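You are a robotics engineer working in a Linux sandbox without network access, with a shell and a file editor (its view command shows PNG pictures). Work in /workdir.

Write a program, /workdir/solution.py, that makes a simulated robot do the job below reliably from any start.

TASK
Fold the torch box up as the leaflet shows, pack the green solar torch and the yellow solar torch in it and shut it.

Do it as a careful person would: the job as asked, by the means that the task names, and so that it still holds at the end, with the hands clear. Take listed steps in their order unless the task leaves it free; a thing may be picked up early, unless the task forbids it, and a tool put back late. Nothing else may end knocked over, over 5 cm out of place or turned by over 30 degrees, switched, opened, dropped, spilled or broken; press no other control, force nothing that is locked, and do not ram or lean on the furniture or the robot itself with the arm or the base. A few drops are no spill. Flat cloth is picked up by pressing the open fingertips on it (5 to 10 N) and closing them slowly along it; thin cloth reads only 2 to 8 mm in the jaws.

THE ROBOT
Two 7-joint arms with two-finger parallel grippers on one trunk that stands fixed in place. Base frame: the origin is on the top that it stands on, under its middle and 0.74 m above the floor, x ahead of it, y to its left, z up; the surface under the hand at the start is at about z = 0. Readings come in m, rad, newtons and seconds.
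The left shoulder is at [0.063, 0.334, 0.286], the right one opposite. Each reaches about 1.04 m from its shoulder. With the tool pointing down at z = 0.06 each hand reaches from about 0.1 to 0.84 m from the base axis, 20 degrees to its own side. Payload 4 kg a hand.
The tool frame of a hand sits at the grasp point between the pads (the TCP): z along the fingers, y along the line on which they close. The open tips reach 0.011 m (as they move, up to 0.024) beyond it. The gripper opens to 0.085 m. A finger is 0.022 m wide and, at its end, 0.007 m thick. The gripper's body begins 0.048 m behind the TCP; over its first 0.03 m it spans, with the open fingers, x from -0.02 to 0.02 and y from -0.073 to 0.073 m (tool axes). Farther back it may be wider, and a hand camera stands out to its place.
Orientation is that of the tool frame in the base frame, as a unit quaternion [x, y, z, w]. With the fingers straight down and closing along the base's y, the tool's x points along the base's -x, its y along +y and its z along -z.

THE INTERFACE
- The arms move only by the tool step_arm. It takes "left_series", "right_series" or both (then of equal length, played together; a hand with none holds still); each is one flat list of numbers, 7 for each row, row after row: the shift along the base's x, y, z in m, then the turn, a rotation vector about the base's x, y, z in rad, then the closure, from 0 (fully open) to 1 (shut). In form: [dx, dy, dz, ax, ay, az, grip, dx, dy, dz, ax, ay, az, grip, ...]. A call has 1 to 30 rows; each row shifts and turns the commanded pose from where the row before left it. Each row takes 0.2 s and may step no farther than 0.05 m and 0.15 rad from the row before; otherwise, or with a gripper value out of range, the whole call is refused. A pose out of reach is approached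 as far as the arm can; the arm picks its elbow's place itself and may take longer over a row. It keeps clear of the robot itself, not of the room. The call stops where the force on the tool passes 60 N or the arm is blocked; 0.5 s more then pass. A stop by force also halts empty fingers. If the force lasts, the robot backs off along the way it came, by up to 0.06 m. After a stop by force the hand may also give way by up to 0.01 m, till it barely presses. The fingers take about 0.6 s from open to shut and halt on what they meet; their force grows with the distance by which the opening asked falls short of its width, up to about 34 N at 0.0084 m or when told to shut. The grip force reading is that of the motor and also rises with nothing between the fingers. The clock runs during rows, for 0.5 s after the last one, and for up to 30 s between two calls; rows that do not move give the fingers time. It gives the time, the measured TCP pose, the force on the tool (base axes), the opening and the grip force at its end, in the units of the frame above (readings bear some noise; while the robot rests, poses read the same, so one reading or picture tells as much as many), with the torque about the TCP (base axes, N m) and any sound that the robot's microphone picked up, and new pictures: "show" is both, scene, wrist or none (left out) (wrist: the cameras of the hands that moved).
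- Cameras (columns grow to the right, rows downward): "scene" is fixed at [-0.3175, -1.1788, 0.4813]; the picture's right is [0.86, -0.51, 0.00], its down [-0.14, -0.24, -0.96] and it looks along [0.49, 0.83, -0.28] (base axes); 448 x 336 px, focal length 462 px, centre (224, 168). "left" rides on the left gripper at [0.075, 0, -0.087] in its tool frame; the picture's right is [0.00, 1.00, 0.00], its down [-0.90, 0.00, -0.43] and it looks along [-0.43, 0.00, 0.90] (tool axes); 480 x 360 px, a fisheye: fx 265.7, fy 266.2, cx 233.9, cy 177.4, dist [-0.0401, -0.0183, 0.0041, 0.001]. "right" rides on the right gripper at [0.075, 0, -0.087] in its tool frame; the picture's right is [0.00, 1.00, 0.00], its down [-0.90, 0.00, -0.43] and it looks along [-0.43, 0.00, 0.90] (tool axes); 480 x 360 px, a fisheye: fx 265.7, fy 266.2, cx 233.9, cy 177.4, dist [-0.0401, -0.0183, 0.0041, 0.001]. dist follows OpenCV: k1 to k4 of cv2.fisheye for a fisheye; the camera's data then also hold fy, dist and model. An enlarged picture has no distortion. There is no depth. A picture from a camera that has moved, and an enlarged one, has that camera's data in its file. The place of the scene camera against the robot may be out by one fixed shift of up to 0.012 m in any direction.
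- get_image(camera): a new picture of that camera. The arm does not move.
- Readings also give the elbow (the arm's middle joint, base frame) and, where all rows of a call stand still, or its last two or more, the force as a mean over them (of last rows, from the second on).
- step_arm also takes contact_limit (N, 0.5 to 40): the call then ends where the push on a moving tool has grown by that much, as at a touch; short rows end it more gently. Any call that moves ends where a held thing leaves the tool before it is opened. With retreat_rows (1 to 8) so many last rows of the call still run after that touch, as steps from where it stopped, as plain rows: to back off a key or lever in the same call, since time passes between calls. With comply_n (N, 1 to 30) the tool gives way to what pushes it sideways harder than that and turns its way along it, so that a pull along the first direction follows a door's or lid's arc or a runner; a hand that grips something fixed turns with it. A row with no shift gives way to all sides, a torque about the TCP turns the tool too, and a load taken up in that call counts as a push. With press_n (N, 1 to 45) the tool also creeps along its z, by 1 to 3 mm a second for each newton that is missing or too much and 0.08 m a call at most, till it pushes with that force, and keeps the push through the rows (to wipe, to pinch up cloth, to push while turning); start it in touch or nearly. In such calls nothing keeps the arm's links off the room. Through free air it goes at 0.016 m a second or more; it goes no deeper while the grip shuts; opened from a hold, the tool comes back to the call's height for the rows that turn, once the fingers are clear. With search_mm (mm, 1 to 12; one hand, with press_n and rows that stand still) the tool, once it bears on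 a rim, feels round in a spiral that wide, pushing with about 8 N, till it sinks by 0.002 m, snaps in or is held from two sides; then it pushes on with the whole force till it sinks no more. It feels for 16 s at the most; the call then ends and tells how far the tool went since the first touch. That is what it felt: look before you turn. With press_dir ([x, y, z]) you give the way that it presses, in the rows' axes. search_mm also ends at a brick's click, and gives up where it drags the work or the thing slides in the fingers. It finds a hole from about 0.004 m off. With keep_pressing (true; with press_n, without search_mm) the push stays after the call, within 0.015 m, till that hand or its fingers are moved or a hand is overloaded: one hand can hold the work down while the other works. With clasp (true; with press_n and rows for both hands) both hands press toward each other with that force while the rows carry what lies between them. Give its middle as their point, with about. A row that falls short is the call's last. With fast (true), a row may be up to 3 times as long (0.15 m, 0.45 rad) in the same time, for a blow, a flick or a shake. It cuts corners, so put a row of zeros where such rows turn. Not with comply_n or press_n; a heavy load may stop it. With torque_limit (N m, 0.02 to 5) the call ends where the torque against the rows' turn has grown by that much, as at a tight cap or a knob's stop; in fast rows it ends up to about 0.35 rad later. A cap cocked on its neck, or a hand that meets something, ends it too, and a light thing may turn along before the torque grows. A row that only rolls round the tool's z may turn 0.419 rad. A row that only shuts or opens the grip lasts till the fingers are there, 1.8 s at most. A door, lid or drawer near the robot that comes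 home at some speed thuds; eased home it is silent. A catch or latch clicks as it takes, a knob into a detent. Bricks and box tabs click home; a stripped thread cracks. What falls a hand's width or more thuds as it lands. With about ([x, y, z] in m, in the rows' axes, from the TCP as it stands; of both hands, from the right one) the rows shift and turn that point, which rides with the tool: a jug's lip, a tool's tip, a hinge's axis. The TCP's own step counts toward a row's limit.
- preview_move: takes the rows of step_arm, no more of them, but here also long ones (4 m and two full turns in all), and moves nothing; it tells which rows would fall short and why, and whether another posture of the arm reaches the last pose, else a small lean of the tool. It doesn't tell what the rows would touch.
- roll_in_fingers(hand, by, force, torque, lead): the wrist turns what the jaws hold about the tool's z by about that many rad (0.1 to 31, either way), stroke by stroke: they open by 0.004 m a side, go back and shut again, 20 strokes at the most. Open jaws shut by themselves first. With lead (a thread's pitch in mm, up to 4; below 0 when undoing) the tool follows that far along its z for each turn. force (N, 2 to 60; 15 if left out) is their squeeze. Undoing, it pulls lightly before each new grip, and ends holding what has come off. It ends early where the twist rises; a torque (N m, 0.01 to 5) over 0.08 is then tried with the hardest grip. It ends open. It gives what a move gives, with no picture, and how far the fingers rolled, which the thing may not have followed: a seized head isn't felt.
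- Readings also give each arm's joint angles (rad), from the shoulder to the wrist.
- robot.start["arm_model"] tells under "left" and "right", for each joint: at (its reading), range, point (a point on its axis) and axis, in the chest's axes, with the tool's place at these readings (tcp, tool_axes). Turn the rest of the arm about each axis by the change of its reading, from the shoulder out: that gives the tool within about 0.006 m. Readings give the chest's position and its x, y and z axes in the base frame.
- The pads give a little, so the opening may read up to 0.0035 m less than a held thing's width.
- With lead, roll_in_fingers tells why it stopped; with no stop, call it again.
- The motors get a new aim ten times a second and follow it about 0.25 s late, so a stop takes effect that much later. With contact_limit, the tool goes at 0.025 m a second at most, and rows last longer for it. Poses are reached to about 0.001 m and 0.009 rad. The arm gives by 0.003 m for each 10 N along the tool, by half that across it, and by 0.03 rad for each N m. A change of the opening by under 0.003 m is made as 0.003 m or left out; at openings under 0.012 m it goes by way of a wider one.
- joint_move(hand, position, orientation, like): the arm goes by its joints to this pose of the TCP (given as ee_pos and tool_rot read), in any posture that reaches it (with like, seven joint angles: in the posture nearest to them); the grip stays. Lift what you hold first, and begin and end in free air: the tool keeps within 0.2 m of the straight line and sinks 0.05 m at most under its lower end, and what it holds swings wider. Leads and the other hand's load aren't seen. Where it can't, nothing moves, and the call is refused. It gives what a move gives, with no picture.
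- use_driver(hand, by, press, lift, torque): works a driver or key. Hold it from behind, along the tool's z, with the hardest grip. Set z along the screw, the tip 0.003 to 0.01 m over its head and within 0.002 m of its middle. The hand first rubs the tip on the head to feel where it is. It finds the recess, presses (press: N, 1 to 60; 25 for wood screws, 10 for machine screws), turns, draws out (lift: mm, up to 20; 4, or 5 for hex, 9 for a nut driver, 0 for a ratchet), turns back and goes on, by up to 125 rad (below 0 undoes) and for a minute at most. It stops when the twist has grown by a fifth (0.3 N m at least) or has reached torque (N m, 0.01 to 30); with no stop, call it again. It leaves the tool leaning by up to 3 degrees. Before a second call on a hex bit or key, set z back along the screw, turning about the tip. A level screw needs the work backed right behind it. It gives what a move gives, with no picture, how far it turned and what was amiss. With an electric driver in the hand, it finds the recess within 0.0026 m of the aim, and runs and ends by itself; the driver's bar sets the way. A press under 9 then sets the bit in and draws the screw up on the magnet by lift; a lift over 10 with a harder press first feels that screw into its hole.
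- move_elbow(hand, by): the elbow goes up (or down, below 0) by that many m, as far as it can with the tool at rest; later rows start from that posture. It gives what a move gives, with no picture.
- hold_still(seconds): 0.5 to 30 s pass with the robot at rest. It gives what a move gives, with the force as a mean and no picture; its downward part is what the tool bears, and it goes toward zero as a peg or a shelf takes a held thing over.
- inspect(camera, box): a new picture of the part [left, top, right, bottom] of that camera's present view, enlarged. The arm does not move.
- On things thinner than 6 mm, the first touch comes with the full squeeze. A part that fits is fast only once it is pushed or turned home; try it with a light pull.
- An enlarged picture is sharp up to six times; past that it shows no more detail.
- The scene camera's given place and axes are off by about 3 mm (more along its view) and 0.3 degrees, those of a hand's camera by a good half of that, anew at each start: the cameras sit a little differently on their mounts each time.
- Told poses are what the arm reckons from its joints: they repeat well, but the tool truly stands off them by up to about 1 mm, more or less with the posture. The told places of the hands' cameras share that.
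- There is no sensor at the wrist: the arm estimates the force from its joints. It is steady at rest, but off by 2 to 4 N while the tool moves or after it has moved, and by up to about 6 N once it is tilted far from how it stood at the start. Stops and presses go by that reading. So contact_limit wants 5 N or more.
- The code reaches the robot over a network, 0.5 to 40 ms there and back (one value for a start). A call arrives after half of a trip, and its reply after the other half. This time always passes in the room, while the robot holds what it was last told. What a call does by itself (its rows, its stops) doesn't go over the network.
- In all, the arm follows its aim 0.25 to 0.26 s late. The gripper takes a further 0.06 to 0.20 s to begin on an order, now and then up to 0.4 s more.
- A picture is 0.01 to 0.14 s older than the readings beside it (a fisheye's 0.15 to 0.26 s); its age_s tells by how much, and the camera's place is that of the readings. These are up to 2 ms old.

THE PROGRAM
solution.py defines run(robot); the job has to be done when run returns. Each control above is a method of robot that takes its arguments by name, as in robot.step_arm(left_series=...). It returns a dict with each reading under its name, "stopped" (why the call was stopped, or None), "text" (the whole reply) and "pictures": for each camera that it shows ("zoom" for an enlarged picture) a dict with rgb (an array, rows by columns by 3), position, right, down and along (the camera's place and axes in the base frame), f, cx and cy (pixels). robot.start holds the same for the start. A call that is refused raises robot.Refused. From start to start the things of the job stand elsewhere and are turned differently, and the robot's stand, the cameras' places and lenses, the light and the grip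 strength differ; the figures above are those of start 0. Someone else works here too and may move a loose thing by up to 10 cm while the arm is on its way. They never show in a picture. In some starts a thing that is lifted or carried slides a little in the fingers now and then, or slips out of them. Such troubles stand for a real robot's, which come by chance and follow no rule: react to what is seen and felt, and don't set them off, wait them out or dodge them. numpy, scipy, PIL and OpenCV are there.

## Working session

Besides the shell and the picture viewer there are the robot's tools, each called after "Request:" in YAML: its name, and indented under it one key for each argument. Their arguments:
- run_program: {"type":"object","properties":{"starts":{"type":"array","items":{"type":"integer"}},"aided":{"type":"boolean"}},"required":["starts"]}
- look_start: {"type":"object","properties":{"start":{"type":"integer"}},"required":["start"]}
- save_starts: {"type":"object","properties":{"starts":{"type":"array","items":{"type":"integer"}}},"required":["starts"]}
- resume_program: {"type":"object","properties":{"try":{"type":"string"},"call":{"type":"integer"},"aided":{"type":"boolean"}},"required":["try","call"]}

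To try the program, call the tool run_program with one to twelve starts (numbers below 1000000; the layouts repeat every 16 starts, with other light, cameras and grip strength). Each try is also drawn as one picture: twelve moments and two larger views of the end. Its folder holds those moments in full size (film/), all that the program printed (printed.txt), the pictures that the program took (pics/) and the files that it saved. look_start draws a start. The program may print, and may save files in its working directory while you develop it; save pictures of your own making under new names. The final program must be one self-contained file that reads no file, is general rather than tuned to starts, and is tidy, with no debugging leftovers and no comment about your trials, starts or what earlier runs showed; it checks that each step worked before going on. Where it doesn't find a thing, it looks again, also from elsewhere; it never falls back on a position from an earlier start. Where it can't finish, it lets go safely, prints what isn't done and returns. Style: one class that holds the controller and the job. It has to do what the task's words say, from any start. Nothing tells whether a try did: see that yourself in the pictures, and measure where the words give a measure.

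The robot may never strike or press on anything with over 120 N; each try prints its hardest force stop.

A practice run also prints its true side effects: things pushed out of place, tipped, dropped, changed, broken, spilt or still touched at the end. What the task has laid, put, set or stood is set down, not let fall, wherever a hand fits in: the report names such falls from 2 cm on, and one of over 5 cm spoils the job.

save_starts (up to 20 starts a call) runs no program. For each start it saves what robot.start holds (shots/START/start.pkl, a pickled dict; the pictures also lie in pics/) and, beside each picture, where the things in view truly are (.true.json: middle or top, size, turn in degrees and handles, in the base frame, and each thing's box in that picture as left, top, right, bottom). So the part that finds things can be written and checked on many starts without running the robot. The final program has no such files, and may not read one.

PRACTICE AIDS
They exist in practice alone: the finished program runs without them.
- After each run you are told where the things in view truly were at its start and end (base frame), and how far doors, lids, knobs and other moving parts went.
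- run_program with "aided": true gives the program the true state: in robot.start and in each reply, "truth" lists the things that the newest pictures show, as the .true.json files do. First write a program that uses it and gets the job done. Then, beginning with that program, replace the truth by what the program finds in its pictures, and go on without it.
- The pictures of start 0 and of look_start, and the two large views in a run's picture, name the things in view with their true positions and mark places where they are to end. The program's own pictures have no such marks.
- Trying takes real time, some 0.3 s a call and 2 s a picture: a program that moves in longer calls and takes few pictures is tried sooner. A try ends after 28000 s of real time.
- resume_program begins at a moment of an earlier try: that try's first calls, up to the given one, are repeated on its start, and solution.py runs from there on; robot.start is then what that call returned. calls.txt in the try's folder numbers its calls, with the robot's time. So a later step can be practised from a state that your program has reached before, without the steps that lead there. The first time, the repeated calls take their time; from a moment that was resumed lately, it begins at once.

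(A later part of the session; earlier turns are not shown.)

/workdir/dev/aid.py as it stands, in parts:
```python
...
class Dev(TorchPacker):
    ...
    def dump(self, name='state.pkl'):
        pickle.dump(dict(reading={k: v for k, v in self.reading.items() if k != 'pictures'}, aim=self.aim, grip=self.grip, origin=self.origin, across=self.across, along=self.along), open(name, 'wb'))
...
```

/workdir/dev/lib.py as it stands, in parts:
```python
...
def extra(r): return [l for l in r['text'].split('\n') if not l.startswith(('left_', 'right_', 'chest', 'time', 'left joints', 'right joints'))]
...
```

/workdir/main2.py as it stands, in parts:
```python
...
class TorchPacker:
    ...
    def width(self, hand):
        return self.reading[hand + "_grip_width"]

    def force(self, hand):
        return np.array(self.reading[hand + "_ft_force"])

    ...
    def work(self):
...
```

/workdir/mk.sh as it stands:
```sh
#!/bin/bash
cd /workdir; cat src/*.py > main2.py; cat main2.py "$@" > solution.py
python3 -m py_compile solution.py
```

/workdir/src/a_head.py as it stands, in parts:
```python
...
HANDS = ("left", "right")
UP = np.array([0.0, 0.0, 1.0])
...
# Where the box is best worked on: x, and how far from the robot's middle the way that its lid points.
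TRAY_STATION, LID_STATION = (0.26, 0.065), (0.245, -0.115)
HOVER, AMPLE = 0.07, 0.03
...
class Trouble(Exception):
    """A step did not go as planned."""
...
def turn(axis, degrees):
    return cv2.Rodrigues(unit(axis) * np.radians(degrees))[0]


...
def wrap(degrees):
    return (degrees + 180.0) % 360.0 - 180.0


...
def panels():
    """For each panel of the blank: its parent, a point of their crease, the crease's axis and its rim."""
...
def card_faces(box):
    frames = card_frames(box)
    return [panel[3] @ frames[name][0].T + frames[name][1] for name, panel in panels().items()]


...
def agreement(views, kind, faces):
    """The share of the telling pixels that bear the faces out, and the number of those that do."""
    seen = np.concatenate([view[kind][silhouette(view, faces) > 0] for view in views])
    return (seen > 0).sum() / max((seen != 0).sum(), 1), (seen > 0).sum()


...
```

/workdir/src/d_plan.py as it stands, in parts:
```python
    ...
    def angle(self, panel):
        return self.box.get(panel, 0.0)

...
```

```bash
cd /workdir; sed -i 's/TRAY_STATION, LID_STATION = (0.26, 0.065)/TRAY_STATION, LID_STATION = (0.27, 0.06)/' src/a_head.py
cat > dev/w.py <<'E'

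# ---------------------------------------------------------------- dev wrapper
import pickle, time, base64, traceback
np.set_printoptions(precision=3, suppress=True, linewidth=200)
STATE = None
def log(*a):
    with open('log.txt', 'a') as f: print(*a, file=f)
def short(n): return ''.join(w[0] for w in n.split()) if ' ' in n else n
class Dev(TorchPacker):
    n = 0; maxf = 0
    def call(self, name, **a):
        try: r = super().call(name, **a)
        finally: self.n += 1
        if r.get('truth'):
            self.fresh = {t['name'].replace('torch box ', '').replace('lid ', ''): t for t in r['truth']}
        if name == 'step_arm':
            f = max(np.linalg.norm(self.force(h)) for h in HANDS); self.maxf = max(self.maxf, f)
            if r['stopped']: log('   [%d] stop:' % self.n, r['stopped'][:110])
        for l in r['text'].split('\n'):
            if l.startswith('heard'): log('   [%d]' % self.n, l)
        return r
    def compare(self):
        T = getattr(self, 'fresh', {}); out = []
        if 'torch box' in T:
            b = T['torch box']; out.append('err(%.1f,%.1f,%.1f) tilt %s' % (1000 * (self.box['x'] - b['centre'][0]), 1000 * (self.box['y'] - b['centre'][1]), wrap(self.box['yaw'] - b['yaw']), b.get('tilt')))
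        last = getattr(self, 'last', {}); self.last = dict(last)
        for p in panels():
            pair = (round(self.angle(p)), round(T[p]['now']) if p in T and 'now' in T[p] else None); o = last.get(p, (0, 0))
            if abs(pair[0] - o[0]) > 1 or (pair[1] is not None and abs(pair[1] - (o[1] or 0)) > 1): out.append('%s=%s/%s' % (short(p), *pair)); self.last[p] = pair
        return '(%.3f,%.3f,%.1f) ' % (self.box['x'], self.box['y'], self.box['yaw']) + ' '.join(out)
    def see_box(self):
        v = super().see_box(); log('  #%d see%d' % (self.n, len(v)), self.compare(), 'ag %.3f F%.0f' % (agreement(v, 'card', card_faces(self.box))[0], self.maxf)); self.maxf = 0; return v
    def survey(self):
        super().survey(); log('#%d survey' % self.n, self.compare(), 'table', np.array(list(self.table.values())), 'torches', [np.array(list(t.values())) for t in self.torches], 'leaflet', self.leaflet.data[[0, 43]][:, :2].ravel() if self.leaflet.n else None)
    def prepare(self, *a):
        p = super().prepare(*a); self.note = '%s%.0f' % (p.hand[0], p.room * 1000); return p
    def take_hold(self, hand, what, *g):
        super().take_hold(hand, what, *g)
        if isinstance(what, tuple):
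            T = getattr(self, 'fresh', {}); t = min((t for k, t in T.items() if 'solar torch' in k), key=lambda t: np.linalg.norm(t['centre'] - what[0]), default=None)
            log('  #%d grasp %s w=%.1f' % (self.n, hand, 1000 * self.width(hand)), what[0], t and 'local err %s' % ((what[0] - t['centre']) @ turn(UP, t['yaw'] + 90) * 1000 - [-14, 0, 5]).round(1))
    def insist(self, what, finished, step):
        if finished(): return
        state = {k: v for k, v in self.__dict__.items() if k not in ('robot', 'reading', 'fresh')}
        pickle.dump(state, open('state_%d.pkl' % self.n, 'wb')); n0 = self.n; self.note = ''
        try: super().insist(what, finished, step)
        finally: log('%d-%d %s: %s tries %d t=%.0f' % (n0, self.n, what, self.note, self.attempt + 1, self.reading['time']))
        if what == globals().get('STOP'): raise Trouble('stop')
_print = print
def print(*a, **k):
    if 'file' not in k: log('!!', *a)
    _print(*a, **k)
def run(robot):
    if STATE:
        j = Dev.__new__(Dev); j.__dict__.update(pickle.loads(base64.b64decode(STATE))); j.robot, j.reading = robot, robot.start
        j.unwind = j.survey = lambda: None
        insist = j.insist
        def first(*a):
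            j.__dict__.pop('unwind', 0); j.__dict__.pop('survey', 0); j.__dict__.pop('insist', 0); insist(*a)
        j.insist = first
    else: j = Dev(robot)
    try: j.work()
    except Exception: log(traceback.format_exc()); raise
E
cat > res.sh <<'E'
#!/bin/bash
# res.sh RUN CALL [extra.py]: build a solution that resumes from the saved state
python3 -c "
import base64;print('STATE = %r'%base64.b64encode(open('/workdir/runs/$1/state_$2.pkl','rb').read()).decode())" > /tmp/state.py
/workdir/mk.sh dev/w.py /tmp/state.py "${@:3}"
E
chmod +x res.sh; ./mk.sh dev/w.py; grep -n "Refused" runs/013_start2/printed.txt; sed -n 1,22p runs/013_start2/printed.txt | tail -14
```

```text
21:Refused: 340 is not a number from 0 to 336
    zo('scene',s,c,85); zo('scene',s,[0,0,0.07],70)
    ~~^^^^^^^^^^^^^^^^
  File "solution.py", line 128, in zo
    u,v=project(pic,np.array(P)); pics.append(d.zoom(cam,[u-w,v-0.75*w,u+w,v+0.75*w]))
                                              ~~~~~~^^^^^^^^^^^^^^^^^^^^^^^^^^^^^^^^^
  File "solution.py", line 72, in zoom
    def zoom(self, cam, box): return self.note(self.robot.inspect(camera=cam, box=[int(b) for b in box]))['pictures']['zoom']
                                               ~~~~~~~~~~~~~~~~~~^^^^^^^^^^^^^^^^^^^^^^^^^^^^^^^^^^^^^^^
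           ~~~~~~~~~~~~^^
Refused: 340 is not a number from 0 to 336
```

Request:
run_program:
  starts: [28,16]
  aided: true

```text
start 28: the program ran to its end; ended at 1407 s after 621 calls; force stops 3, the hardest at 90 N; side effects: none; picture: runs/044_start28/film.png
truly, at the start (base frame, m): torch box middle [0.244, -0.089, 0.001], turned 166.0 degrees; green solar torch middle [0.254, -0.553, 0.024], turned 120.0 degrees; torch box inside top [0.244, -0.091, 0.002], turned 166.0 degrees; yellow solar torch middle [0.245, 0.199, 0.024], turned 86.0 degrees; torch box left front ear middle [0.403, -0.016, 0.001], turned to -0.0 degrees (shut 90.0, open 0.0); torch box left side middle [0.377, -0.122, 0.001], turned to -0.0 degrees (shut 90.0, open 0.0); torch box left lid wing middle [0.312, -0.344, 0.001], turned to 0.0 degrees (shut 90.0, open 0.0); torch box inner wall middle [0.288, 0.091, 0.001], turned to -0.0 degrees (shut 90.0, open 0.0); torch box wall top middle [0.28, 0.057, 0.001], turned to -0.0 degrees (shut 90.0, open 0.0); torch box front wall middle [0.272, 0.023, 0.001], turned to -0.0 degrees (shut 90.0, open 0.0)
truly, at the end (base frame, m): torch box middle [0.23, 0.114, 0.001], turned -180.0 degrees; green solar torch middle [0.254, -0.553, 0.024], turned 120.0 degrees; yellow solar torch middle [0.281, -0.66, 0.024], turned -45.0 degrees; solar lid middle [0.167, -0.95, 0.005], turned 90.0 degrees; torch box wall top middle [0.23, 0.237, 0.055], turned to 47.3 degrees (shut 90.0, open 0.0); torch box inner wall middle [0.23, 0.206, 0.068], turned to 62.5 degrees (shut 90.0, open 0.0)
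truly, parts that move: torch box left front ear turns from 90 (shut) to 0 (open) degrees: -0 at the start, -52 to 149 on the way, 88.3 at the end; torch box left side turns from 90 (shut) to 0 (open) degrees: -0 at the start, -0 to 156.1 on the way, 90.5 at the end; torch box left lid wing turns from 90 (shut) to 0 (open) degrees: 0 at the start, 0 to 156 on the way, 92.1 at the end; torch box inner wall turns from 90 (shut) to 0 (open) degrees: -0 at the start, -1 to 105.9 on the way, 62.5 at the end; torch box wall top turns from 90 (shut) to 0 (open) degrees: -0 at the start, -1.4 to 102.3 on the way, 47.3 at the end; torch box front wall turns from 90 (shut) to 0 (open) degrees: -0 at the start, -0 to 90.4 on the way, 51.3 at the end; torch box lid flap turns from 90 (shut) to 0 (open) degrees: -0 at the start, -0 to 97 on the way, 55 at the end; torch box right front ear turns from 90 (shut) to 0 (open) degrees: -0 at the start, -55.8 to 150.5 on the way, 88.8 at the end
While trying to raise the back wall: the left hand was stopped in row 3 (left hand): the force on the tool passed its limit at 89 N (the readings are from after the stop); the commanded pose is now the measured one.
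While trying to raise the back wall: the torches are not both in sight.
While trying to raise the back wall: the torches are not both in sight.
While trying to raise the back wall: the left hand was stopped in row 3 (left hand): the force on the tool passed its limit at 90 N (the readings are from after the stop); the commanded pose is now the measured one.
While trying to raise the back wall: the torches are not both in sight.
While trying to raise the back wall: the left hand was stopped in row 3 (left hand): the force on the tool passed its limit at 68 N (the readings are from after the stop); the commanded pose is now the measured one.
Not done: the robot could not raise the back wall, and the steps after that are left.

start 16: the program ran to its end; ended at 1591 s after 655 calls; force stops 0; side effects: none; picture: runs/044_start16/film.png
truly, at the start (base frame, m): torch box middle [0.174, -0.157, 0.001], turned 10.0 degrees; green solar torch middle [0.265, 0.233, 0.024], turned -113.0 degrees; torch box inside top [0.174, -0.156, 0.002], turned 10.0 degrees; yellow solar torch middle [0.262, -0.456, 0.024], turned -72.0 degrees; box leaflet middle [0.492, -0.079, 0.133], turned -85.0 degrees; torch box right side middle [0.309, -0.132, 0.001], turned to -0.0 degrees (shut 90.0, open 0.0); torch box right back ear middle [0.288, -0.025, 0.001], turned to 0.0 degrees (shut 90.0, open 0.0); torch box right front ear middle [0.328, -0.24, 0.001], turned to -0.0 degrees (shut 90.0, open 0.0); torch box right lid wing middle [0.256, 0.093, 0.001], turned to 0.0 degrees (shut 90.0, open 0.0)
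truly, at the end (base frame, m): torch box middle [0.245, -0.119, 0.001], turned -1.0 degrees; green solar torch middle [0.54, 0.288, 0.024], turned 0.0 degrees; torch box inside top [0.245, -0.118, 0.002], turned -1.0 degrees; yellow solar torch middle [0.262, -0.456, 0.024], turned -72.0 degrees; mirror cone middle [0.313, 0.6, 0.009], turned -90.0 degrees; lantern globe middle [0.313, 0.72, 0.03], turned -90.0 degrees; solar lid middle [0.183, 0.6, 0.005], turned -90.0 degrees; lantern foot middle [0.263, 0.86, 0.02], turned -90.0 degrees
truly, parts that move: torch box right side turns from 90 (shut) to 0 (open) degrees: -0 at the start, -0 to 157.2 on the way, 89 at the end; torch box right back ear turns from 90 (shut) to 0 (open) degrees: 0 at the start, -56.4 to 149.3 on the way, 88.2 at the end; torch box right front ear turns from 90 (shut) to 0 (open) degrees: -0 at the start, -56.5 to 150 on the way, 89.6 at the end; torch box right lid wing turns from 90 (shut) to 0 (open) degrees: 0 at the start, 0 to 156.7 on the way, 92.7 at the end; torch box inner wall turns from 90 (shut) to 0 (open) degrees: -0 at the start, -0.6 to 97.9 on the way, 95.2 at the end; torch box back wall turns from 90 (shut) to 0 (open) degrees: -0 at the start, -0.5 to 20.6 on the way, 0.5 at the end; torch box front wall turns from 90 (shut) to 0 (open) degrees: -0 at the start, -0.1 to 90.4 on the way, 89.6 at the end; torch box wall top turns from 90 (shut) to 0 (open) degrees: -0 at the start, -1 to 100.6 on the way, 84.2 at the end
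While trying to raise the right side: the card is not pinned.
While trying to raise the back wall: the finger does not feel the edge of the card.
While trying to raise the back wall: the finger does not feel the edge of the card.
While trying to raise the back wall: the finger does not feel the edge of the card.
Not done: the robot could not raise the back wall, and the steps after that are left.
```

```bash
cd /workdir; ls; wc -l src/*; cat runs/044_start28/log.txt | cut -c1-220 | head -150
```

```text
__pycache__
a.png
b.png
dev
dump.py
gripview.py
m_scene.png
main.py
main2.py
mk.sh
mont.py
montage.py
ortho.py
pics
res.sh
runs
shots
solution.py
src
start0
topdown.py
tv.py
  354 src/a_head.py
  229 src/b_motion.py
  157 src/c_look.py
  164 src/d_plan.py
  462 src/e_steps.py
 1366 total
#37 survey (0.244,-0.089,166.1) err(0.5,-0.4,0.1) tilt 0 table [ 0.06  -0.202  0.   ] torches [array([   0.257,   -0.55 , -150.   ]), array([  0.245,   0.201, 175.5  ])] leaflet [-0.053 -0.499 -0.016 -0.081]
  #63 see1 (0.245,-0.088,166.0) err(1.2,0.5,0.0) tilt 0 ls=92/92 lfe=-28/-26 lbe=-26/-26 ag 0.982 F19
37-63 raise the left side: l30 tries 1 t=142
  #89 see1 (0.246,-0.090,166.7) err(0.4,-0.1,-0.3) tilt 0 rs=92/92 rfe=-29/-29 rbe=-29/-29 ag 0.981 F17
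63-89 raise the right side: l22 tries 1 t=204
  #106 see1 (0.256,-0.085,162.3) err(-0.3,-0.1,0.3) tilt 0 ls=90/90 lbe=87/86 ag 0.983 F4
89-106 fold the left back ear in: r30 tries 1 t=248
  #126 see1 (0.250,-0.076,167.0) err(1.2,-0.3,-0.0) tilt 0 rs=89/89 rbe=87/84 ag 0.979 F3
106-126 fold the right back ear in: l16 tries 1 t=307
  #141 see1 (0.258,-0.085,170.7) err(0.8,-0.2,-0.3) tilt 0 lfe=87/86 ag 0.981 F3
126-141 fold the left front ear in: l30 tries 1 t=347
  #159 see1 (0.251,-0.090,167.7) err(-0.8,-0.8,-0.3) tilt 0 rs=91/90 rfe=87/86 ag 0.985 F3
141-159 fold the right front ear in: r27 tries 1 t=400
  #188 see1 (0.253,-0.090,167.7) err(1.1,-1.0,-0.3) tilt 0 fw=2/2 ag 0.981 F22
  #220 see1 (0.253,-0.089,167.7) err(1.2,-0.3,-0.3) tilt 0 fw=90/90 wt=90/73 iw=90/106 rfe=87/90 lfe=87/90 ag 0.982 F40
159-220 roll the front wall into its slots: l21 tries 2 t=538
  #229 grasp right w=42.1 [0.26  0.198 0.029] local err [-1.3 -0.4  0. ]
  #239 see1 (0.251,-0.089,167.9) err(-0.6,-0.5,-0.1) tilt 0 ag 0.985 F5
  #254 see1 (0.246,0.115,-180.1) err(0.2,0.4,-0.1) tilt 0 ag 0.984 F3
  #285 see1 (0.245,0.115,180.2) err(-0.1,0.4,0.2) tilt 0 iw=90/104 flap=56/None ag 0.985 F18
220-285 crease the flap: l30 tries 1 t=700
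  #301 see1 (0.231,0.114,-179.9) err(0.5,0.3,0.1) tilt 0 ag 0.983 F3
  #325 see1 (0.230,0.114,-179.9) err(-0.1,-0.3,0.1) tilt 0 lw=93/92 ag 0.982 F13
285-325 crease the left wing: r30 tries 1 t=787
  #349 see1 (0.232,0.149,-179.7) err(1.7,35.3,0.3) tilt 0 fw=90/51 wt=90/50 iw=90/61 flap=54/None rw=94/92 lw=95/None lfe=87/88 ag 0.978 F19
325-349 crease the right wing: l27 tries 1 t=846
   [354] stop: stopped in row 3 (left hand): the force on the tool passed its limit at 89 N (the readings are from after the 
!! While trying to raise the back wall: the left hand was stopped in row 3 (left hand): the force on the tool passed its limit at 89 N (the readings are from after the stop); the commanded pose is now the measured one.
  #361 see1 (0.231,0.153,-180.1) err(0.8,38.7,-0.1) tilt 0 wt=90/46 lw=95/92 ag 0.982 F5
!! While trying to raise the back wall: the torches are not both in sight.
  #437 see1 (0.230,0.153,179.9) err(0.4,39.2,-0.1) tilt 0 ag 0.982 F4
!! While trying to raise the back wall: the torches are not both in sight.
  #506 see1 (0.230,0.153,179.9) err(0.3,39.3,-0.1) tilt 0 rw=96/92 ag 0.984 F3
   [520] stop: stopped in row 3 (left hand): the force on the tool passed its limit at 90 N (the readings are from after the 
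!! While trying to raise the back wall: the left hand was stopped in row 3 (left hand): the force on the tool passed its limit at 90 N (the readings are from after the stop); the commanded pose is now the measured one.
  #527 see1 (0.230,0.153,179.9) err(0.3,39.1,-0.1) tilt 0 ag 0.987 F5
!! While trying to raise the back wall: the torches are not both in sight.
  #606 see1 (0.230,0.153,180.0) err(0.2,39.4,0.0) tilt 0 flap=52/None ag 0.984 F5
   [619] stop: stopped in row 3 (left hand): the force on the tool passed its limit at 68 N (the readings are from after the 
!! While trying to raise the back wall: the left hand was stopped in row 3 (left hand): the force on the tool passed its limit at 68 N (the readings are from after the stop); the commanded pose is now the measured one.
349-619 raise the back wall: r19 tries 6 t=1402
!! Not done: the robot could not raise the back wall, and the steps after that are left.
```

```bash
cd /workdir; cat src/a_head.py src/b_motion.py
```

```text
"""Fold the torch box, pack the two solar torches in it and shut it."""
import collections
import contextlib
import functools
import itertools

import cv2
import numpy as np
from scipy.spatial import cKDTree
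from scipy.spatial.transform import Rotation

HANDS = ("left", "right")
UP = np.array([0.0, 0.0, 1.0])

# The blank, in m. u runs across it and v along it toward the lid, both from the middle of its floor.
CARD = 0.002
SIDE_U, WING_U, END_V, EAR_V, FLAP_V = 0.1037, 0.100, 0.082, 0.080, 0.305
WALL, FRONT, LID, FLAP, WING = 0.066, 0.135, 0.157, 0.058, 0.059
SIDES, ENDS = {1: "right", -1: "left"}, {-1: "front", 1: "back"}

# The torch's cross sections, in m: place along it toward the head, half width, half height, height of the middle.
TORCH = ((-0.0855, 0.020, 0.014, 0.014), (0.036, 0.022, 0.017, 0.025),
         (0.066, 0.029, 0.029, 0.029), (0.0855, 0.030, 0.030, 0.030))
TORCH_GRIP = np.array([-0.014, 0.0, 0.029])
TABLE_HALF = np.array([0.349, 0.599])

# The arm and the hand, in m.
UPPER_ARM, FOREARM, WRIST = 0.4208, 0.3143, 0.3095
TIP, PAD_HALF, PAD_THICK, OPENING = 0.0237, 0.011, 0.0075, 0.085
# The hand as balls: x, y, y for each m of opening, z, z for full closure, radius. The first three are its camera.
HAND = np.array([[0.08, 0, 0, -0.1, 0, 0.028], [0.055, 0.025, 0, -0.172, 0, 0.025], [0.055, -0.025, 0, -0.172, 0, 0.025],
                 [0, 0, 0, -0.055, 0, 0.022], [0, 0, 0, -0.09, 0, 0.04], [0, 0, 0, -0.125, 0, 0.041]]
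                + [[0, side * y, side * spread, z, closing, radius] for side in (1, -1) for y, spread, z, closing, radius in
                   ((0.002, 0.5, 0.0, 0.012, 0.012), (0.003, 0.5, -0.017, 0.012, 0.013), (0.015, 0.5, -0.036, 0.01, 0.018),
                    (0.031, 0.3, -0.058, 0.014, 0.02), (0.046, 0.075, -0.08, 0.018, 0.02))])
ARM_BALLS = 20

# Where the left hand looks from (the right one from opposite): x, y and the heading of its camera.
NEAR_STATIONS = ((0.3, 0.55, 0), (0.28, 0.52, 90), (0.3, 0.13, 0), (0.26, 0.08, -90), (0.24, 0.1, 180))
FAR_STATIONS = ((0.45, 0.3, 0), (0.14, 0.62, 90), (-0.12, 0.58, 90), (-0.22, 0.42, 180))
# Where the box is best worked on: x, and how far from the robot's middle the way that its lid points.
TRAY_STATION, LID_STATION = (0.27, 0.06), (0.245, -0.115)
HOVER, AMPLE = 0.07, 0.03
POSE_SPREAD = {"x": 0.02, "y": 0.02, "yaw": 5.0}

Plan = collections.namedtuple("Plan", "room hand stroke pin filled")


class Trouble(Exception):
    """A step did not go as planned."""


# ---------------------------------------------------------------------- geometry

def unit(v):
    v = np.asarray(v, float)
    return v / (np.linalg.norm(v, axis=-1, keepdims=True) + 1e-12)


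def turn(axis, degrees):
    return cv2.Rodrigues(unit(axis) * np.radians(degrees))[0]


def heading(degrees):
    return np.array([np.cos(np.radians(degrees)), np.sin(np.radians(degrees)), 0.0])


def bearing(v):
    return np.degrees(np.arctan2(v[..., 1], v[..., 0]))


def wrap(degrees):
    return (degrees + 180.0) % 360.0 - 180.0


def raised(outward, degrees):
    """A level direction, tilted up."""
    return np.cos(np.radians(degrees)) * outward + np.sin(np.radians(degrees)) * UP


def downward(camera, lean=0.0, toward=None):
    """Tool axes with the fingers down and the camera on the given side, the wrist leaning over."""
    x, y = unit(camera[:2])
    axes = np.array([[x, y, 0.0], [y, -x, 0.0], [0.0, 0.0, -1.0]])
    return turn([-toward[1], toward[0], 0], lean) @ axes if lean else axes


def tip_reach(opening):
    """How far the fingertips stand out beyond the TCP."""
    return TIP + 0.93 * (np.sqrt(0.0568 ** 2 - (opening / 2 - 0.0052) ** 2) - 0.0566)


def shifted(keys, by):
    return [(position + by, axes, grip) for position, axes, grip in keys]


def other(hand):
    return HANDS[1 - HANDS.index(hand)]


def balls(start, end, radius, count):
    """A row of balls, each as x, y, z, radius. The ends may be stacks of points."""
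    centres = np.linspace(start, end, count, axis=-2)
    return np.concatenate([centres, np.full(centres.shape[:-1] + (1,), radius)], axis=-1)


def gap(a, b):
    """The least distance from each set of balls in a to the balls b."""
    square = (a[..., :3] ** 2).sum(-1)[..., None] + (b[:, :3] ** 2).sum(1) - 2 * a[..., :3] @ b[:, :3].T
    return (np.sqrt(np.maximum(square, 0)) - a[..., 3:] - b[:, 3]).min(axis=(-1, -2))


def clearance(a, cloud):
    """The least distance from each set of balls in a to a cloud of points, told up to 0.06 m at least."""
    return (np.minimum(cloud.query(a[..., :3], distance_upper_bound=0.12)[0], 0.12) - a[..., 3]).min(axis=-1)


def specks(points):
    """Points as balls of no size."""
    return np.column_stack([points, np.zeros(len(points))])


# ---------------------------------------------------------------------- the things' shapes
# A thing is a dict: x, y and yaw, and for the box the angle of each crease that is bent.

def rim(corners):
    """Points about 0.01 m apart round a polygon."""
    corners = np.array(corners, float)
    return np.vstack([np.linspace(a, b, int(np.linalg.norm(b - a) / 0.01) + 1, endpoint=False)
                      for a, b in zip(corners, np.roll(corners, -1, axis=0))])


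@functools.cache
def panels():
    """For each panel of the blank: its parent, a point of their crease, the crease's axis and its rim."""
    def mirrored(*half):
        return [*half, *((-u, v) for u, v in reversed(half))]

    side = ((103.7, -80), (169.5, -80), (169.5, 80), (103.7, 80))
    ear = ((105, 80), (168.5, 80), (168.5, 120), (158.5, 139.5), (105, 139.5))
    wing = ((100, 153), (112, 155.5), (123, 163), (136, 178), (148, 196), (159, 217), (159, 277), (100, 300))
    table = {"floor": (None, (0, 1), mirrored((103.7, -82), (103.7, 82))),
             "front wall": ("floor", (0, -1), mirrored((103.5, -82), (103.5, -148))),
             "wall top": ("front wall", (0, -1), mirrored((102, -148), (102, -153))),
             "inner wall": ("wall top", (0, -1), mirrored((101, -153), (98, -217))),
             "back wall": ("floor", (0, 1), mirrored((103.5, 82), (103.5, 148))),
             "lid": ("back wall", (0, 1), mirrored((100, 148), (100, 305))),
             "flap": ("lid", (0, 1), mirrored((95.5, 305), (84, 363)))}
    for s, name in SIDES.items():
        table[f"{name} side"] = ("floor", (s, 0), [(s * u, v) for u, v in side])
        table[f"{name} wing"] = ("lid", (s, 0), [(s * u, v) for u, v in wing])
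        for e, end in ENDS.items():
            table[f"{name} {end} ear"] = (f"{name} side", (0, e), [(s * u, e * v) for u, v in ear])
    return {name: (parent, np.r_[outline[0], 0] / 1000, np.array([way[1], -way[0], 0.0]),
                   rim([(u / 1000, v / 1000, 0) for u, v in outline]))
            for name, (parent, way, outline) in table.items()}


def place(thing):
    return np.array([thing["x"], thing["y"], 0.0])


def card_frames(box):
    """For each panel, the turn and shift that take it from the flat blank to where it is."""
    frames = {None: (turn(UP, box["yaw"]), place(box) + CARD / 2 * UP)}
    for name, (parent, crease, axis, _) in panels().items():
        axes, origin = frames[parent]
        spin = turn(axis, box[name]) if box.get(name) else np.eye(3)
        frames[name] = axes @ spin, origin + axes @ (crease - spin @ crease)
    return frames


def card_faces(box):
    frames = card_frames(box)
    return [panel[3] @ frames[name][0].T + frames[name][1] for name, panel in panels().items()]


def torch_faces(torch):
    around = np.radians(np.arange(0, 360, 30))
    rings = np.array([np.column_stack([np.full(12, x), wide * np.cos(around), z + high * np.sin(around)])
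                      for x, wide, high, z in TORCH]) @ turn(UP, torch["yaw"]).T + place(torch)
    return [rings[0], rings[-1]] + [np.r_[rings[:, i - 1], rings[::-1, i]] for i in range(12)]


def leaflet_faces(leaflet):
    """A sheet that leans back from its lower edge."""
    corners = [(-0.21, 0, 0), (0.21, 0, 0), (0.21, 0.153, 0.265), (-0.21, 0.153, 0.265)]
    return [rim(corners) @ turn(UP, leaflet["yaw"]).T + place(leaflet)]


def table_faces(table):
    return [np.array([(1, 1, 0), (1, -1, 0), (-1, -1, 0), (-1, 1, 0)]) * [*TABLE_HALF, 0] @ turn(UP, table["yaw"]).T + place(table)]


def covering(faces, rounds=5):
    """Points all over the faces."""
    return np.vstack([face + (face.mean(0) - face) * i / rounds for face in faces for i in range(rounds)])


def torch_points(torch):
    return np.vstack([rim(face)[::2] for face in torch_faces(torch)[::2]])


# ---------------------------------------------------------------------- pictures
# A view is a dict: a fisheye's place, axes and lens, and for each kind of thing a map of the picture
# that holds 1 where it shows, -1 where it does not, and 0 where something may hide it.

def bend(view, angle):
    return angle * np.polyval([*view["dist"][::-1], 1.0], np.minimum(angle, 1.2) ** 2)


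def project(view, points):
    local = (points - view["position"]) @ view["axes"]
    angle = np.arctan2(np.hypot(local[..., 0], local[..., 1]), local[..., 2])
    return view["centre"] + view["focal"] * unit(local[..., :2]) * bend(view, angle)[..., None]


def rays(view, pixels):
    flat = (pixels - view["centre"]) / view["focal"]
    angles = np.linspace(0, 1.5, 150)
    angle = np.interp(np.linalg.norm(flat, axis=-1, keepdims=True), bend(view, angles), angles)
    return np.concatenate([unit(flat) * np.sin(angle), np.cos(angle)], axis=-1) @ view["axes"].T


def hidden(eye, directions, screen):
    """Which of the directions from the eye meet one of the balls."""
    offsets = screen[:, :3] - eye
    square = (offsets ** 2).sum(1) - screen[:, 3] ** 2
    return (directions @ offsets[square > 0].T > np.sqrt(square[square > 0])).any(axis=-1)


def sample(image, pixels):
    return cv2.remap(image.astype(np.float32), pixels.astype(np.float32), None, cv2.INTER_LINEAR)


def silhouette(view, faces):
    pixels = np.round(16 * project(view, np.vstack(faces))).astype(np.int32)
    mask, first = np.zeros(view["card"].shape, np.uint8), 0
    for face in faces:
        cv2.fillPoly(mask, [pixels[first:first + len(face)]], 1, shift=4)
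        first += len(face)
    return mask


def colour_maps(rgb, covered):
    hsv = cv2.cvtColor(cv2.GaussianBlur(rgb.astype(np.float32) / 255, (0, 0), 0.7), cv2.COLOR_RGB2HSV)
    hue, colour, light = hsv.transpose(2, 0, 1)
    dark = cv2.dilate((light < 0.17).astype(np.uint8), np.ones((3, 3))) > 0
    card = (hue > 15) & (hue < 50) & (colour > 0.2) & (colour < 0.62)
    table = (hue > 135) & (hue < 180) & (colour > 0.2) & (light > 0.24)
    yellow = (hue > 44) & (hue < 75) & (colour > 0.62)
    green = (hue > 75) & (hue < 135) & (colour > 0.55)
    torch = (yellow | green) & ~dark
    near_torch = cv2.dilate(cv2.morphologyEx(torch.astype(np.uint8), cv2.MORPH_OPEN, np.ones((3, 3))), np.ones((9, 9))) > 0
    paper = (colour < 0.17) & (light > 0.72)
    kinds = {"card": (card & ~near_torch & ~dark, ~card & ~near_torch & ~dark),
             "table": (table, ~table & ~card & ~near_torch & ~paper),
             "torch": (torch, ~torch & (colour > 0.2) & (light > 0.3) & ~dark | table),
             "green": (green & ~dark, yellow & ~dark), "paper": (paper, table)}
    return {kind: (yes.astype(np.int8) - no) * ~covered for kind, (yes, no) in kinds.items()}


def charted(views):
    """What most of the views show at each point of the table's plane, as a view from far overhead."""
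    cells = np.mgrid[-0.7:0.9:0.004, -1:1:0.004, 0:1][..., 0].transpose(1, 2, 0)
    pixels = [project(view, cells) for view in views]
    chart = {"cells": cells, "position": np.array([0, 0, 100.0]), "axes": np.array([[0, 1, 0], [1, 0, 0], [0, 0, -1.0]]),
             "centre": np.array([1, 0.7]) / 0.004, "focal": 100 / 0.004, "dist": []}
    for kind in ("card", "table", "torch", "paper"):
        chart[kind] = np.clip(sum(sample(view[kind], p) for view, p in zip(views, pixels)).round(), -1, 1).astype(np.int8)
    chart["table"][chart["table"] < 0] = -5
    return chart


def overlap(views, kind, faces):
    """By how many pixels those that bear the faces out outnumber those that speak against them."""
    return sum(int((silhouette(view, faces).view(np.int8) * view[kind]).sum(dtype=np.int32)) for view in views)


def agreement(views, kind, faces):
    """The share of the telling pixels that bear the faces out, and the number of those that do."""
    seen = np.concatenate([view[kind][silhouette(view, faces) > 0] for view in views])
    return (seen > 0).sum() / max((seen != 0).sum(), 1), (seen > 0).sum()


def settle(views, kind, shape, starts, step, finest):
    """Shift and turn a thing, from each of the starts, till it covers its colour best."""
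    best = None
    for thing in starts:
        score, size = overlap(views, kind, shape(thing)), step
        while size >= finest:
            before = score
            for key, scale in itertools.product(("x", "y", "yaw"), (1, -1)):
                trial = {**thing, key: thing[key] + scale * size * (400 if key == "yaw" else 1)}
                trial_score = overlap(views, kind, shape(trial))
                if trial_score > score:
                    thing, score = trial, trial_score
            size /= 1 if score > before else 2
        if best is None or score > best[0]:
            best = score, thing
    return {**best[1], "yaw": wrap(best[1]["yaw"])}


def remounted(view, change):
    """The view with its camera shifted and turned a little, in the camera's own axes."""
    return {**view, "position": view["position"] + view["axes"] @ change[:3],
            "axes": view["axes"] @ cv2.Rodrigues(np.array(change[3:], float))[0]}


def edge_offsets(view, faces, reach):
    """Along the model's outline: which rim points lie on it, its normals, and how far out the card's edge shows."""
    points = project(view, np.vstack(faces))
    ahead = project(view, np.vstack([np.roll(face, -1, axis=0) for face in faces]))
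    index = np.tile(np.arange(len(points)), 2)
    normals = unit(np.r_[ahead - points, points - ahead])[:, ::-1] * [1, -1]
    steps = np.arange(-reach, reach + 1)
    lines = ((points + ahead) / 2)[index, None] + steps[:, None] * normals[:, None]
    model, seen = sample(silhouette(view, faces), lines), sample(view["card"], lines)
    good = ((model[:, steps < -1] > 0.5).all(1) & (model[:, steps > 1] < 0.5).all(1)
            & (sample(view["card"] != 0, lines) > 0.9).all(1) & (seen[:, 0] > 0.9) & (seen[:, -1] < -0.9))
    return index[good], normals[good], seen[good].sum(1) / 2


def fit_card(views, box, spreads, mount_spread=1e-6):
    """Lay the model's outline on the card's edges. Returns the box and a correction for each hand's camera."""
    def middles(values):
        return np.vstack([(face + np.roll(face, -1, axis=0)) / 2 for face in card_faces(values)])

    def moved(change):
        return {**box, **{key: box[key] + change[i] for i, key in enumerate(spreads)}}

    mounts = {hand: slice(len(spreads) + 6 * i, len(spreads) + 6 * i + 6) for i, hand in enumerate(HANDS)}
    scale = np.r_[list(spreads.values()), np.tile(np.repeat([1.0, 1.7], 3), 2) * mount_spread, 0.5]
    change = np.zeros(len(scale))
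    for reach in (12, 8, 5, 5):
        points = middles(moved(change))
        nudged = [middles(moved(change + nudge)) for nudge in 0.01 * np.diag(scale)[:len(spreads)]]
        rows, errors = [np.eye(len(scale))], [-change / scale]
        for told in views:
            mount = mounts[told["hand"]]
            view = remounted(told, change[mount])
            index, normals, offsets = edge_offsets(view, card_faces(moved(change)), reach)
            pixels = project(view, points[index])
            slopes = np.zeros((len(scale), len(index), 2))
            slopes[:len(spreads)] = [project(view, p[index]) - pixels for p in nudged]
            slopes[mount] = [project(remounted(view, nudge), points[index]) - pixels for nudge in 0.01 * np.diag(scale[mount])]
            slopes[-1] = 0.01 * scale[-1] * normals
            offsets = offsets - change[-1]
            weights = 0.7 / np.sqrt(1 + (5 * offsets / reach) ** 2)
            rows.append(100 * (slopes * normals).sum(2).T * weights[:, None])
            errors.append(offsets * weights)
        change += scale * np.linalg.lstsq(np.vstack(rows), np.concatenate(errors), rcond=None)[0]
    return moved(change), {hand: change[mount] for hand, mount in mounts.items()}


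class TorchPacker:
    def __init__(self, robot):
        self.robot, self.reading = robot, robot.start
        self.aim = {hand: self.pose(hand) for hand in HANDS}
        self.grip = {hand: float(np.clip(1 - self.width(hand) / OPENING, 0, 1)) for hand in HANDS}
        self.shoulder = {hand: np.r_[robot.start["arm_model"][hand]["point"][0][:2], robot.start["chest position"][2]]
                         for hand in HANDS}
        self.column = {hand: balls(self.shoulder[hand] * [1, 1, 0], self.shoulder[hand], 0.05, 7) for hand in HANDS}
        self.post = np.vstack([[[0, 0, 0.0, 0.052], [0, 0, 0.035, 0.05]],
                               balls([0.052, 0, 0.11], [-0.08, 0, 0.11], 0.025, 6),
                               balls([0, 0, 0.1], [-0.12, 0, 0.85], 0.022, 22)])
        self.mount = {hand: np.zeros(6) for hand in HANDS}
        self.camera = {}
        self.holding = dict.fromkeys(HANDS)
        self.box, self.torches = None, []
        self.table = None
        self.leaflet = cKDTree(np.zeros((0, 3)))
        self.outcomes = [{}]
        self.attempt = self.clicks = 0
        self.wary = True

    # ------------------------------------------------------------------ readings and rows

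    def pose(self, hand):
        return (np.array(self.reading[hand + "_ee_pos"]),
                Rotation.from_quat(self.reading[hand + "_tool_rot"]).as_matrix())

    def width(self, hand):
        return self.reading[hand + "_grip_width"]

    def force(self, hand):
        return np.array(self.reading[hand + "_ft_force"])

    def call(self, name, **arguments):
        try:
            reply = getattr(self.robot, name)(**arguments)
        except self.robot.Refused as refusal:
            raise Trouble(f"the robot refused {name}: {refusal}") from refusal
        if "left_ee_pos" in reply:
            self.reading = reply
        self.clicks += sum(line.count("click") for line in reply["text"].splitlines() if line.startswith("heard"))
        return reply

    def rows(self, hand, keys, step, swing):
        """Rows through the keys: (position, axes) or (position, axes, grip), with None for no change."""
        position, axes = self.aim[hand]
        grip, rows = self.grip[hand], []
        for key in keys:
            new_position = position if key[0] is None else np.array(key[0], float)
            new_axes = axes if key[1] is None else key[1]
            new_grip = key[2] if len(key) > 2 else grip
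            shift = new_position - position
            spin = Rotation.from_matrix(new_axes @ axes.T).as_rotvec()
            count = int(np.ceil(max(np.linalg.norm(shift) / step, np.linalg.norm(spin) / swing, 0.5) - 1e-6))
            rows += [[*(shift / count), *(spin / count), float(np.clip(grip + (new_grip - grip) * (i + 1) / count, 0, 1))]
                     for i in range(count)]
            position, axes, grip = new_position, new_axes, new_grip
        return rows, (position, axes)

    def move(self, hand, keys, step=0.04, swing=0.14, rest=0, **options):
        """Play the keys. Tells whether the call ended at a touch that was asked for."""
        rows, end = self.rows(hand, keys, step, swing)
        rows += [[0.0] * 6 + rows[-1][6:]] * rest
        for first in range(0, len(rows), 30):
            part = rows[first:first + 30]
            reply = self.call("step_arm", **{hand + "_series": [float(x) for row in part for x in row]}, **options)
            self.grip[hand] = part[-1][6]
            if reply["stopped"] or "out of reach" in reply["text"]:
                self.aim[hand] = self.pose(hand)
                if "contact_limit" in options and "as much as was asked" in str(reply["stopped"]):
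                    return True
                raise Trouble(f"the {hand} hand was {reply['stopped'] or 'short of its aim'}")
        self.aim[hand] = end
        return False

    def shift(self, hand, by, **options):
        return self.move(hand, [(self.aim[hand][0] + by, None)], **options)

    def set_grip(self, hand, grip):
        self.move(hand, [(None, None, grip)], rest=2)

    def take_hold(self, hand, what, *grips):
        self.holding[hand] = what
        self.move(hand, [(None, None, grip) for grip in grips], rest=3)

    def release(self, hand, grip):
        self.set_grip(hand, grip)
        self.holding[hand] = None

    def wait(self, seconds):
        self.call("hold_still", seconds=seconds)

    # ------------------------------------------------------------------ the arms' own shape

    def posture(self, hand, positions, axes):
        """For each pose, with the elbow up: the elbow, the last joint's roll and the slack to the joints' ends."""
        offset = positions - WRIST * axes[..., 2] - self.shoulder[hand]
        span, line = np.linalg.norm(offset, axis=-1), unit(offset)
        reach = np.clip(span, 0.2, 0.73)[..., None]
        foot = (UPPER_ARM ** 2 - FOREARM ** 2 + reach ** 2) / (2 * reach)
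        elbow = foot * line + np.sqrt(UPPER_ARM ** 2 - foot ** 2) * unit(UP - line[..., 2:] * line)
        wrist_bend = np.arccos(np.clip((unit(offset - elbow) * axes[..., 2]).sum(-1), -1, 1))
        camera = axes[..., 0] + axes[..., 2, :1] * (axes[..., 2] - UP) / (1 - axes[..., 2, 2:])
        roll = np.radians(wrap(bearing(camera) - bearing(line)))
        slack = np.min([span - 0.243, 0.72 - span, 0.1 * (2.0 - wrist_bend), 0.1 * (2.85 - abs(roll)),
                        0.1 * (2.8 - abs(np.radians(bearing(line)))), np.linalg.norm(offset[..., :2], axis=-1) - 0.14], axis=0)
        return self.shoulder[hand] + elbow, roll, slack

    def arm(self, hand, positions, axes, grips, elbows):
        """For each pose, the balls of the arm and then those of the hand."""
        wrists, grips = positions - WRIST * axes[..., 2], np.asarray(grips)[..., None]
        local = np.stack(np.broadcast_arrays(HAND[:, 0], HAND[:, 1] + HAND[:, 2] * (1 - grips) * OPENING,
                                             HAND[:, 3] + HAND[:, 4] * grips), axis=-1)
        centres = positions[..., None, :] + local @ np.swapaxes(axes, -1, -2)
        return np.concatenate([balls(self.shoulder[hand] + 0 * elbows, elbows, 0.052, 9), balls(elbows, wrists, 0.05, 7),
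                               balls(wrists, positions - 0.165 * axes[..., 2], 0.046, 4),
                               np.concatenate([centres, 0 * centres[..., :1] + HAND[:, 5:]], axis=-1)], axis=-2)

    def shape(self, hand, keys, chained=True):
        """For each key, the balls that the arm fills and its room to its own ends and to what stands fixed."""
        positions, axes, grips = (np.array(part) for part in zip(*keys))
        elbows, roll, slack = self.posture(hand, positions, axes)
        if chained:
            slack[1:][abs(np.diff(roll)) > np.pi] = -1.0
        filled = self.arm(hand, positions, axes, grips, elbows)
        return filled, np.min([slack, gap(filled[:, ARM_BALLS - 4:], self.column[hand]), clearance(filled, self.leaflet),
                               gap(filled, np.vstack([self.post, self.column[other(hand)]]))], axis=0)

    def standing(self, hand):
        """The balls that the arm fills now."""
        return self.arm(hand, *self.pose(hand), self.grip[hand], np.array(self.reading[hand + "_elbow"]))

    def fixtures(self):
        return np.vstack([self.post, *self.column.values()])

    # ------------------------------------------------------------------ ways through the air

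    def sweep(self, hand, points, first_axes, last_axes):
        """Poses along a polyline; the hand spins the way that its last joint has room for."""
        points = np.array(points)
        run = np.r_[0, np.cumsum(np.linalg.norm(np.diff(points, axis=0), axis=1) + 1e-6)]
        leans, rolls = [], []
        for point, axes in ((points[0], first_axes), (points[-1], last_axes)):
            leans.append(unit(np.cross(-UP, axes[:, 2])) * np.arccos(np.clip(-axes[2, 2], -1, 1)))
            rolls.append(wrap(bearing(cv2.Rodrigues(-leans[-1])[0] @ axes[:, 0]) - bearing(point - self.shoulder[hand])))
        count = int(np.ceil(max(run[-1] / 0.04, abs(rolls[1] - rolls[0]) / 15,
                                np.linalg.norm(leans[1] - leans[0]) / 0.12, 1)))
        poses = []
        for part in np.arange(1, count + 1) / count:
            point = np.array([np.interp(part * run[-1], run, points[:, i]) for i in range(3)])
            camera = heading(bearing(point - self.shoulder[hand]) + rolls[0] + part * (rolls[1] - rolls[0]))
            poses.append((point, cv2.Rodrigues(leans[0] + part * (leans[1] - leans[0]))[0] @ downward(camera)))
        return poses

    def route(self, hand, start, goal, obstacle, load=None):
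        """The shortest clear way up, across and down from one key to another, or None.

        load holds the points of what the hand carries, in the tool's axes; that stays over the table."""
        things = cKDTree(self.things())
        ends, slack = self.shape(hand, [start, goal], chained=False)
        wanted = min(0.02, slack.min() - 0.004, gap(ends, obstacle).min() - 0.004)
        ways = []
        for height in (0.12, 0.17, 0.23, 0.29, 0.35):
            first, last = (np.r_[end[0][:2], max(end[0][2], height)] for end in (start, goal))
            angles = np.linspace(*(bearing(p - self.shoulder[hand]) for p in (first, last)), 7)[1:-1]
            ways.append([first, last])
            ways += [[first, np.array([x, y, (first[2] + last[2]) / 2]), last]
                     for x, y in itertools.product((0.12, 0.2, 0.28, 0.36, 0.44), np.arange(-0.6, 0.61, 0.1))]
            ways += [[first, *(self.shoulder[hand] * [1, 1, 0] + radius * heading(a) + UP * first[2] for a in angles), last]
                     for radius in (0.27, 0.31, 0.36)]
        ways.sort(key=lambda way: np.linalg.norm(np.diff([start[0], *way, goal[0]], axis=0), axis=1).sum())
        best, best_room = None, min(0.0, wanted - 0.004)
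        for way in ways:
            air = [(way[0], start[1], start[2])] + [(*pose, goal[2]) for pose in self.sweep(hand, way, start[1], goal[1])]
            filled, slack = self.shape(hand, air + [goal])
            room = min(slack.min(), gap(filled, obstacle).min(), clearance(filled[:-1], things).min() + wanted - 0.02)
            if load is not None and room > best_room:
                carried = specks(np.vstack([position + load @ axes.T for position, axes, _ in air]))
                middles = carried[:, :3].reshape(len(air), -1, 3).mean(1)
                support = self.support(middles)
                room = min(room, gap(carried, np.vstack([obstacle, self.fixtures()])) + 0.01,
                           clearance(carried, things), clearance(carried, self.leaflet),
                           max(0.03 + support.min() - min(0.05, support[0], support[-1]), 0.008))
            if room >= wanted:
                return air + [goal]
            if room > best_room:
                best, best_room = air + [goal], room
        return best

    def travel(self, hand, position, axes, grip=None, load=None):
        """Bring the hand through the air to a pose that is itself in the air."""
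        self.aim[hand] = self.pose(hand)
        goal = np.array(position, float), axes, self.grip[hand] if grip is None else grip
        keys = self.route(hand, (*self.aim[hand], self.grip[hand]), goal, self.standing(other(hand)), load)
        if keys is None:
            raise Trouble(f"there is no clear way for the {hand} hand")
        self.move(hand, keys, step=0.045 if load is None else 0.03, swing=0.148)
        if np.linalg.norm(self.pose(hand)[0] - position) > 0.002:
            self.aim[hand] = self.pose(hand)
            self.move(hand, [goal], step=0.02)
        if np.linalg.norm(self.posture(hand, *goal[:2])[0] - self.reading[hand + "_elbow"]) > 0.04:
            self.call("move_elbow", hand=hand, by=0.3)

    def home(self, hand):
        side = np.sign(self.shoulder[hand][1])
        return self.shoulder[hand] * [1, 1, 0] + 0.38 * heading(50 * side) + 0.22 * UP, downward(heading(50 * side)), 1.0

    def go_home(self, hand):
        if np.linalg.norm(self.pose(hand)[0] - self.home(hand)[0]) > 0.01:
            if self.route(hand, (*self.pose(hand), self.grip[hand]), self.home(hand), self.standing(other(hand))) is None:
                self.travel(other(hand), *self.home(other(hand)))
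            self.travel(hand, *self.home(hand))
        if abs(self.reading[hand + "_joint angles"][2]) > 0.5:
            self.straighten(hand, *self.home(hand)[:2])

    def straighten(self, hand, position, axes):
        self.call("joint_move", hand=hand, position=[float(x) for x in position],
                  orientation=Rotation.from_matrix(axes).as_quat().tolist(), like=[0, 0.05, 0, 1.8, 0, 1.3, 0])
        self.aim[hand] = self.pose(hand)

    def unwind(self):
        """From the start, bring each arm to its own side with the elbow up and the camera outward."""
        for hand in sorted(HANDS, key=lambda h: -self.pose(h)[0][1] * self.shoulder[h][1]):
            x, y, _ = self.aim[hand][0]
            self.move(hand, [((x, y, 0.36), None), ((min(x, 0.38), y, 0.36), None, 1.0)])
            position, axes, _ = self.home(hand)
            self.straighten(hand, position + 0.1 * UP, axes)
```

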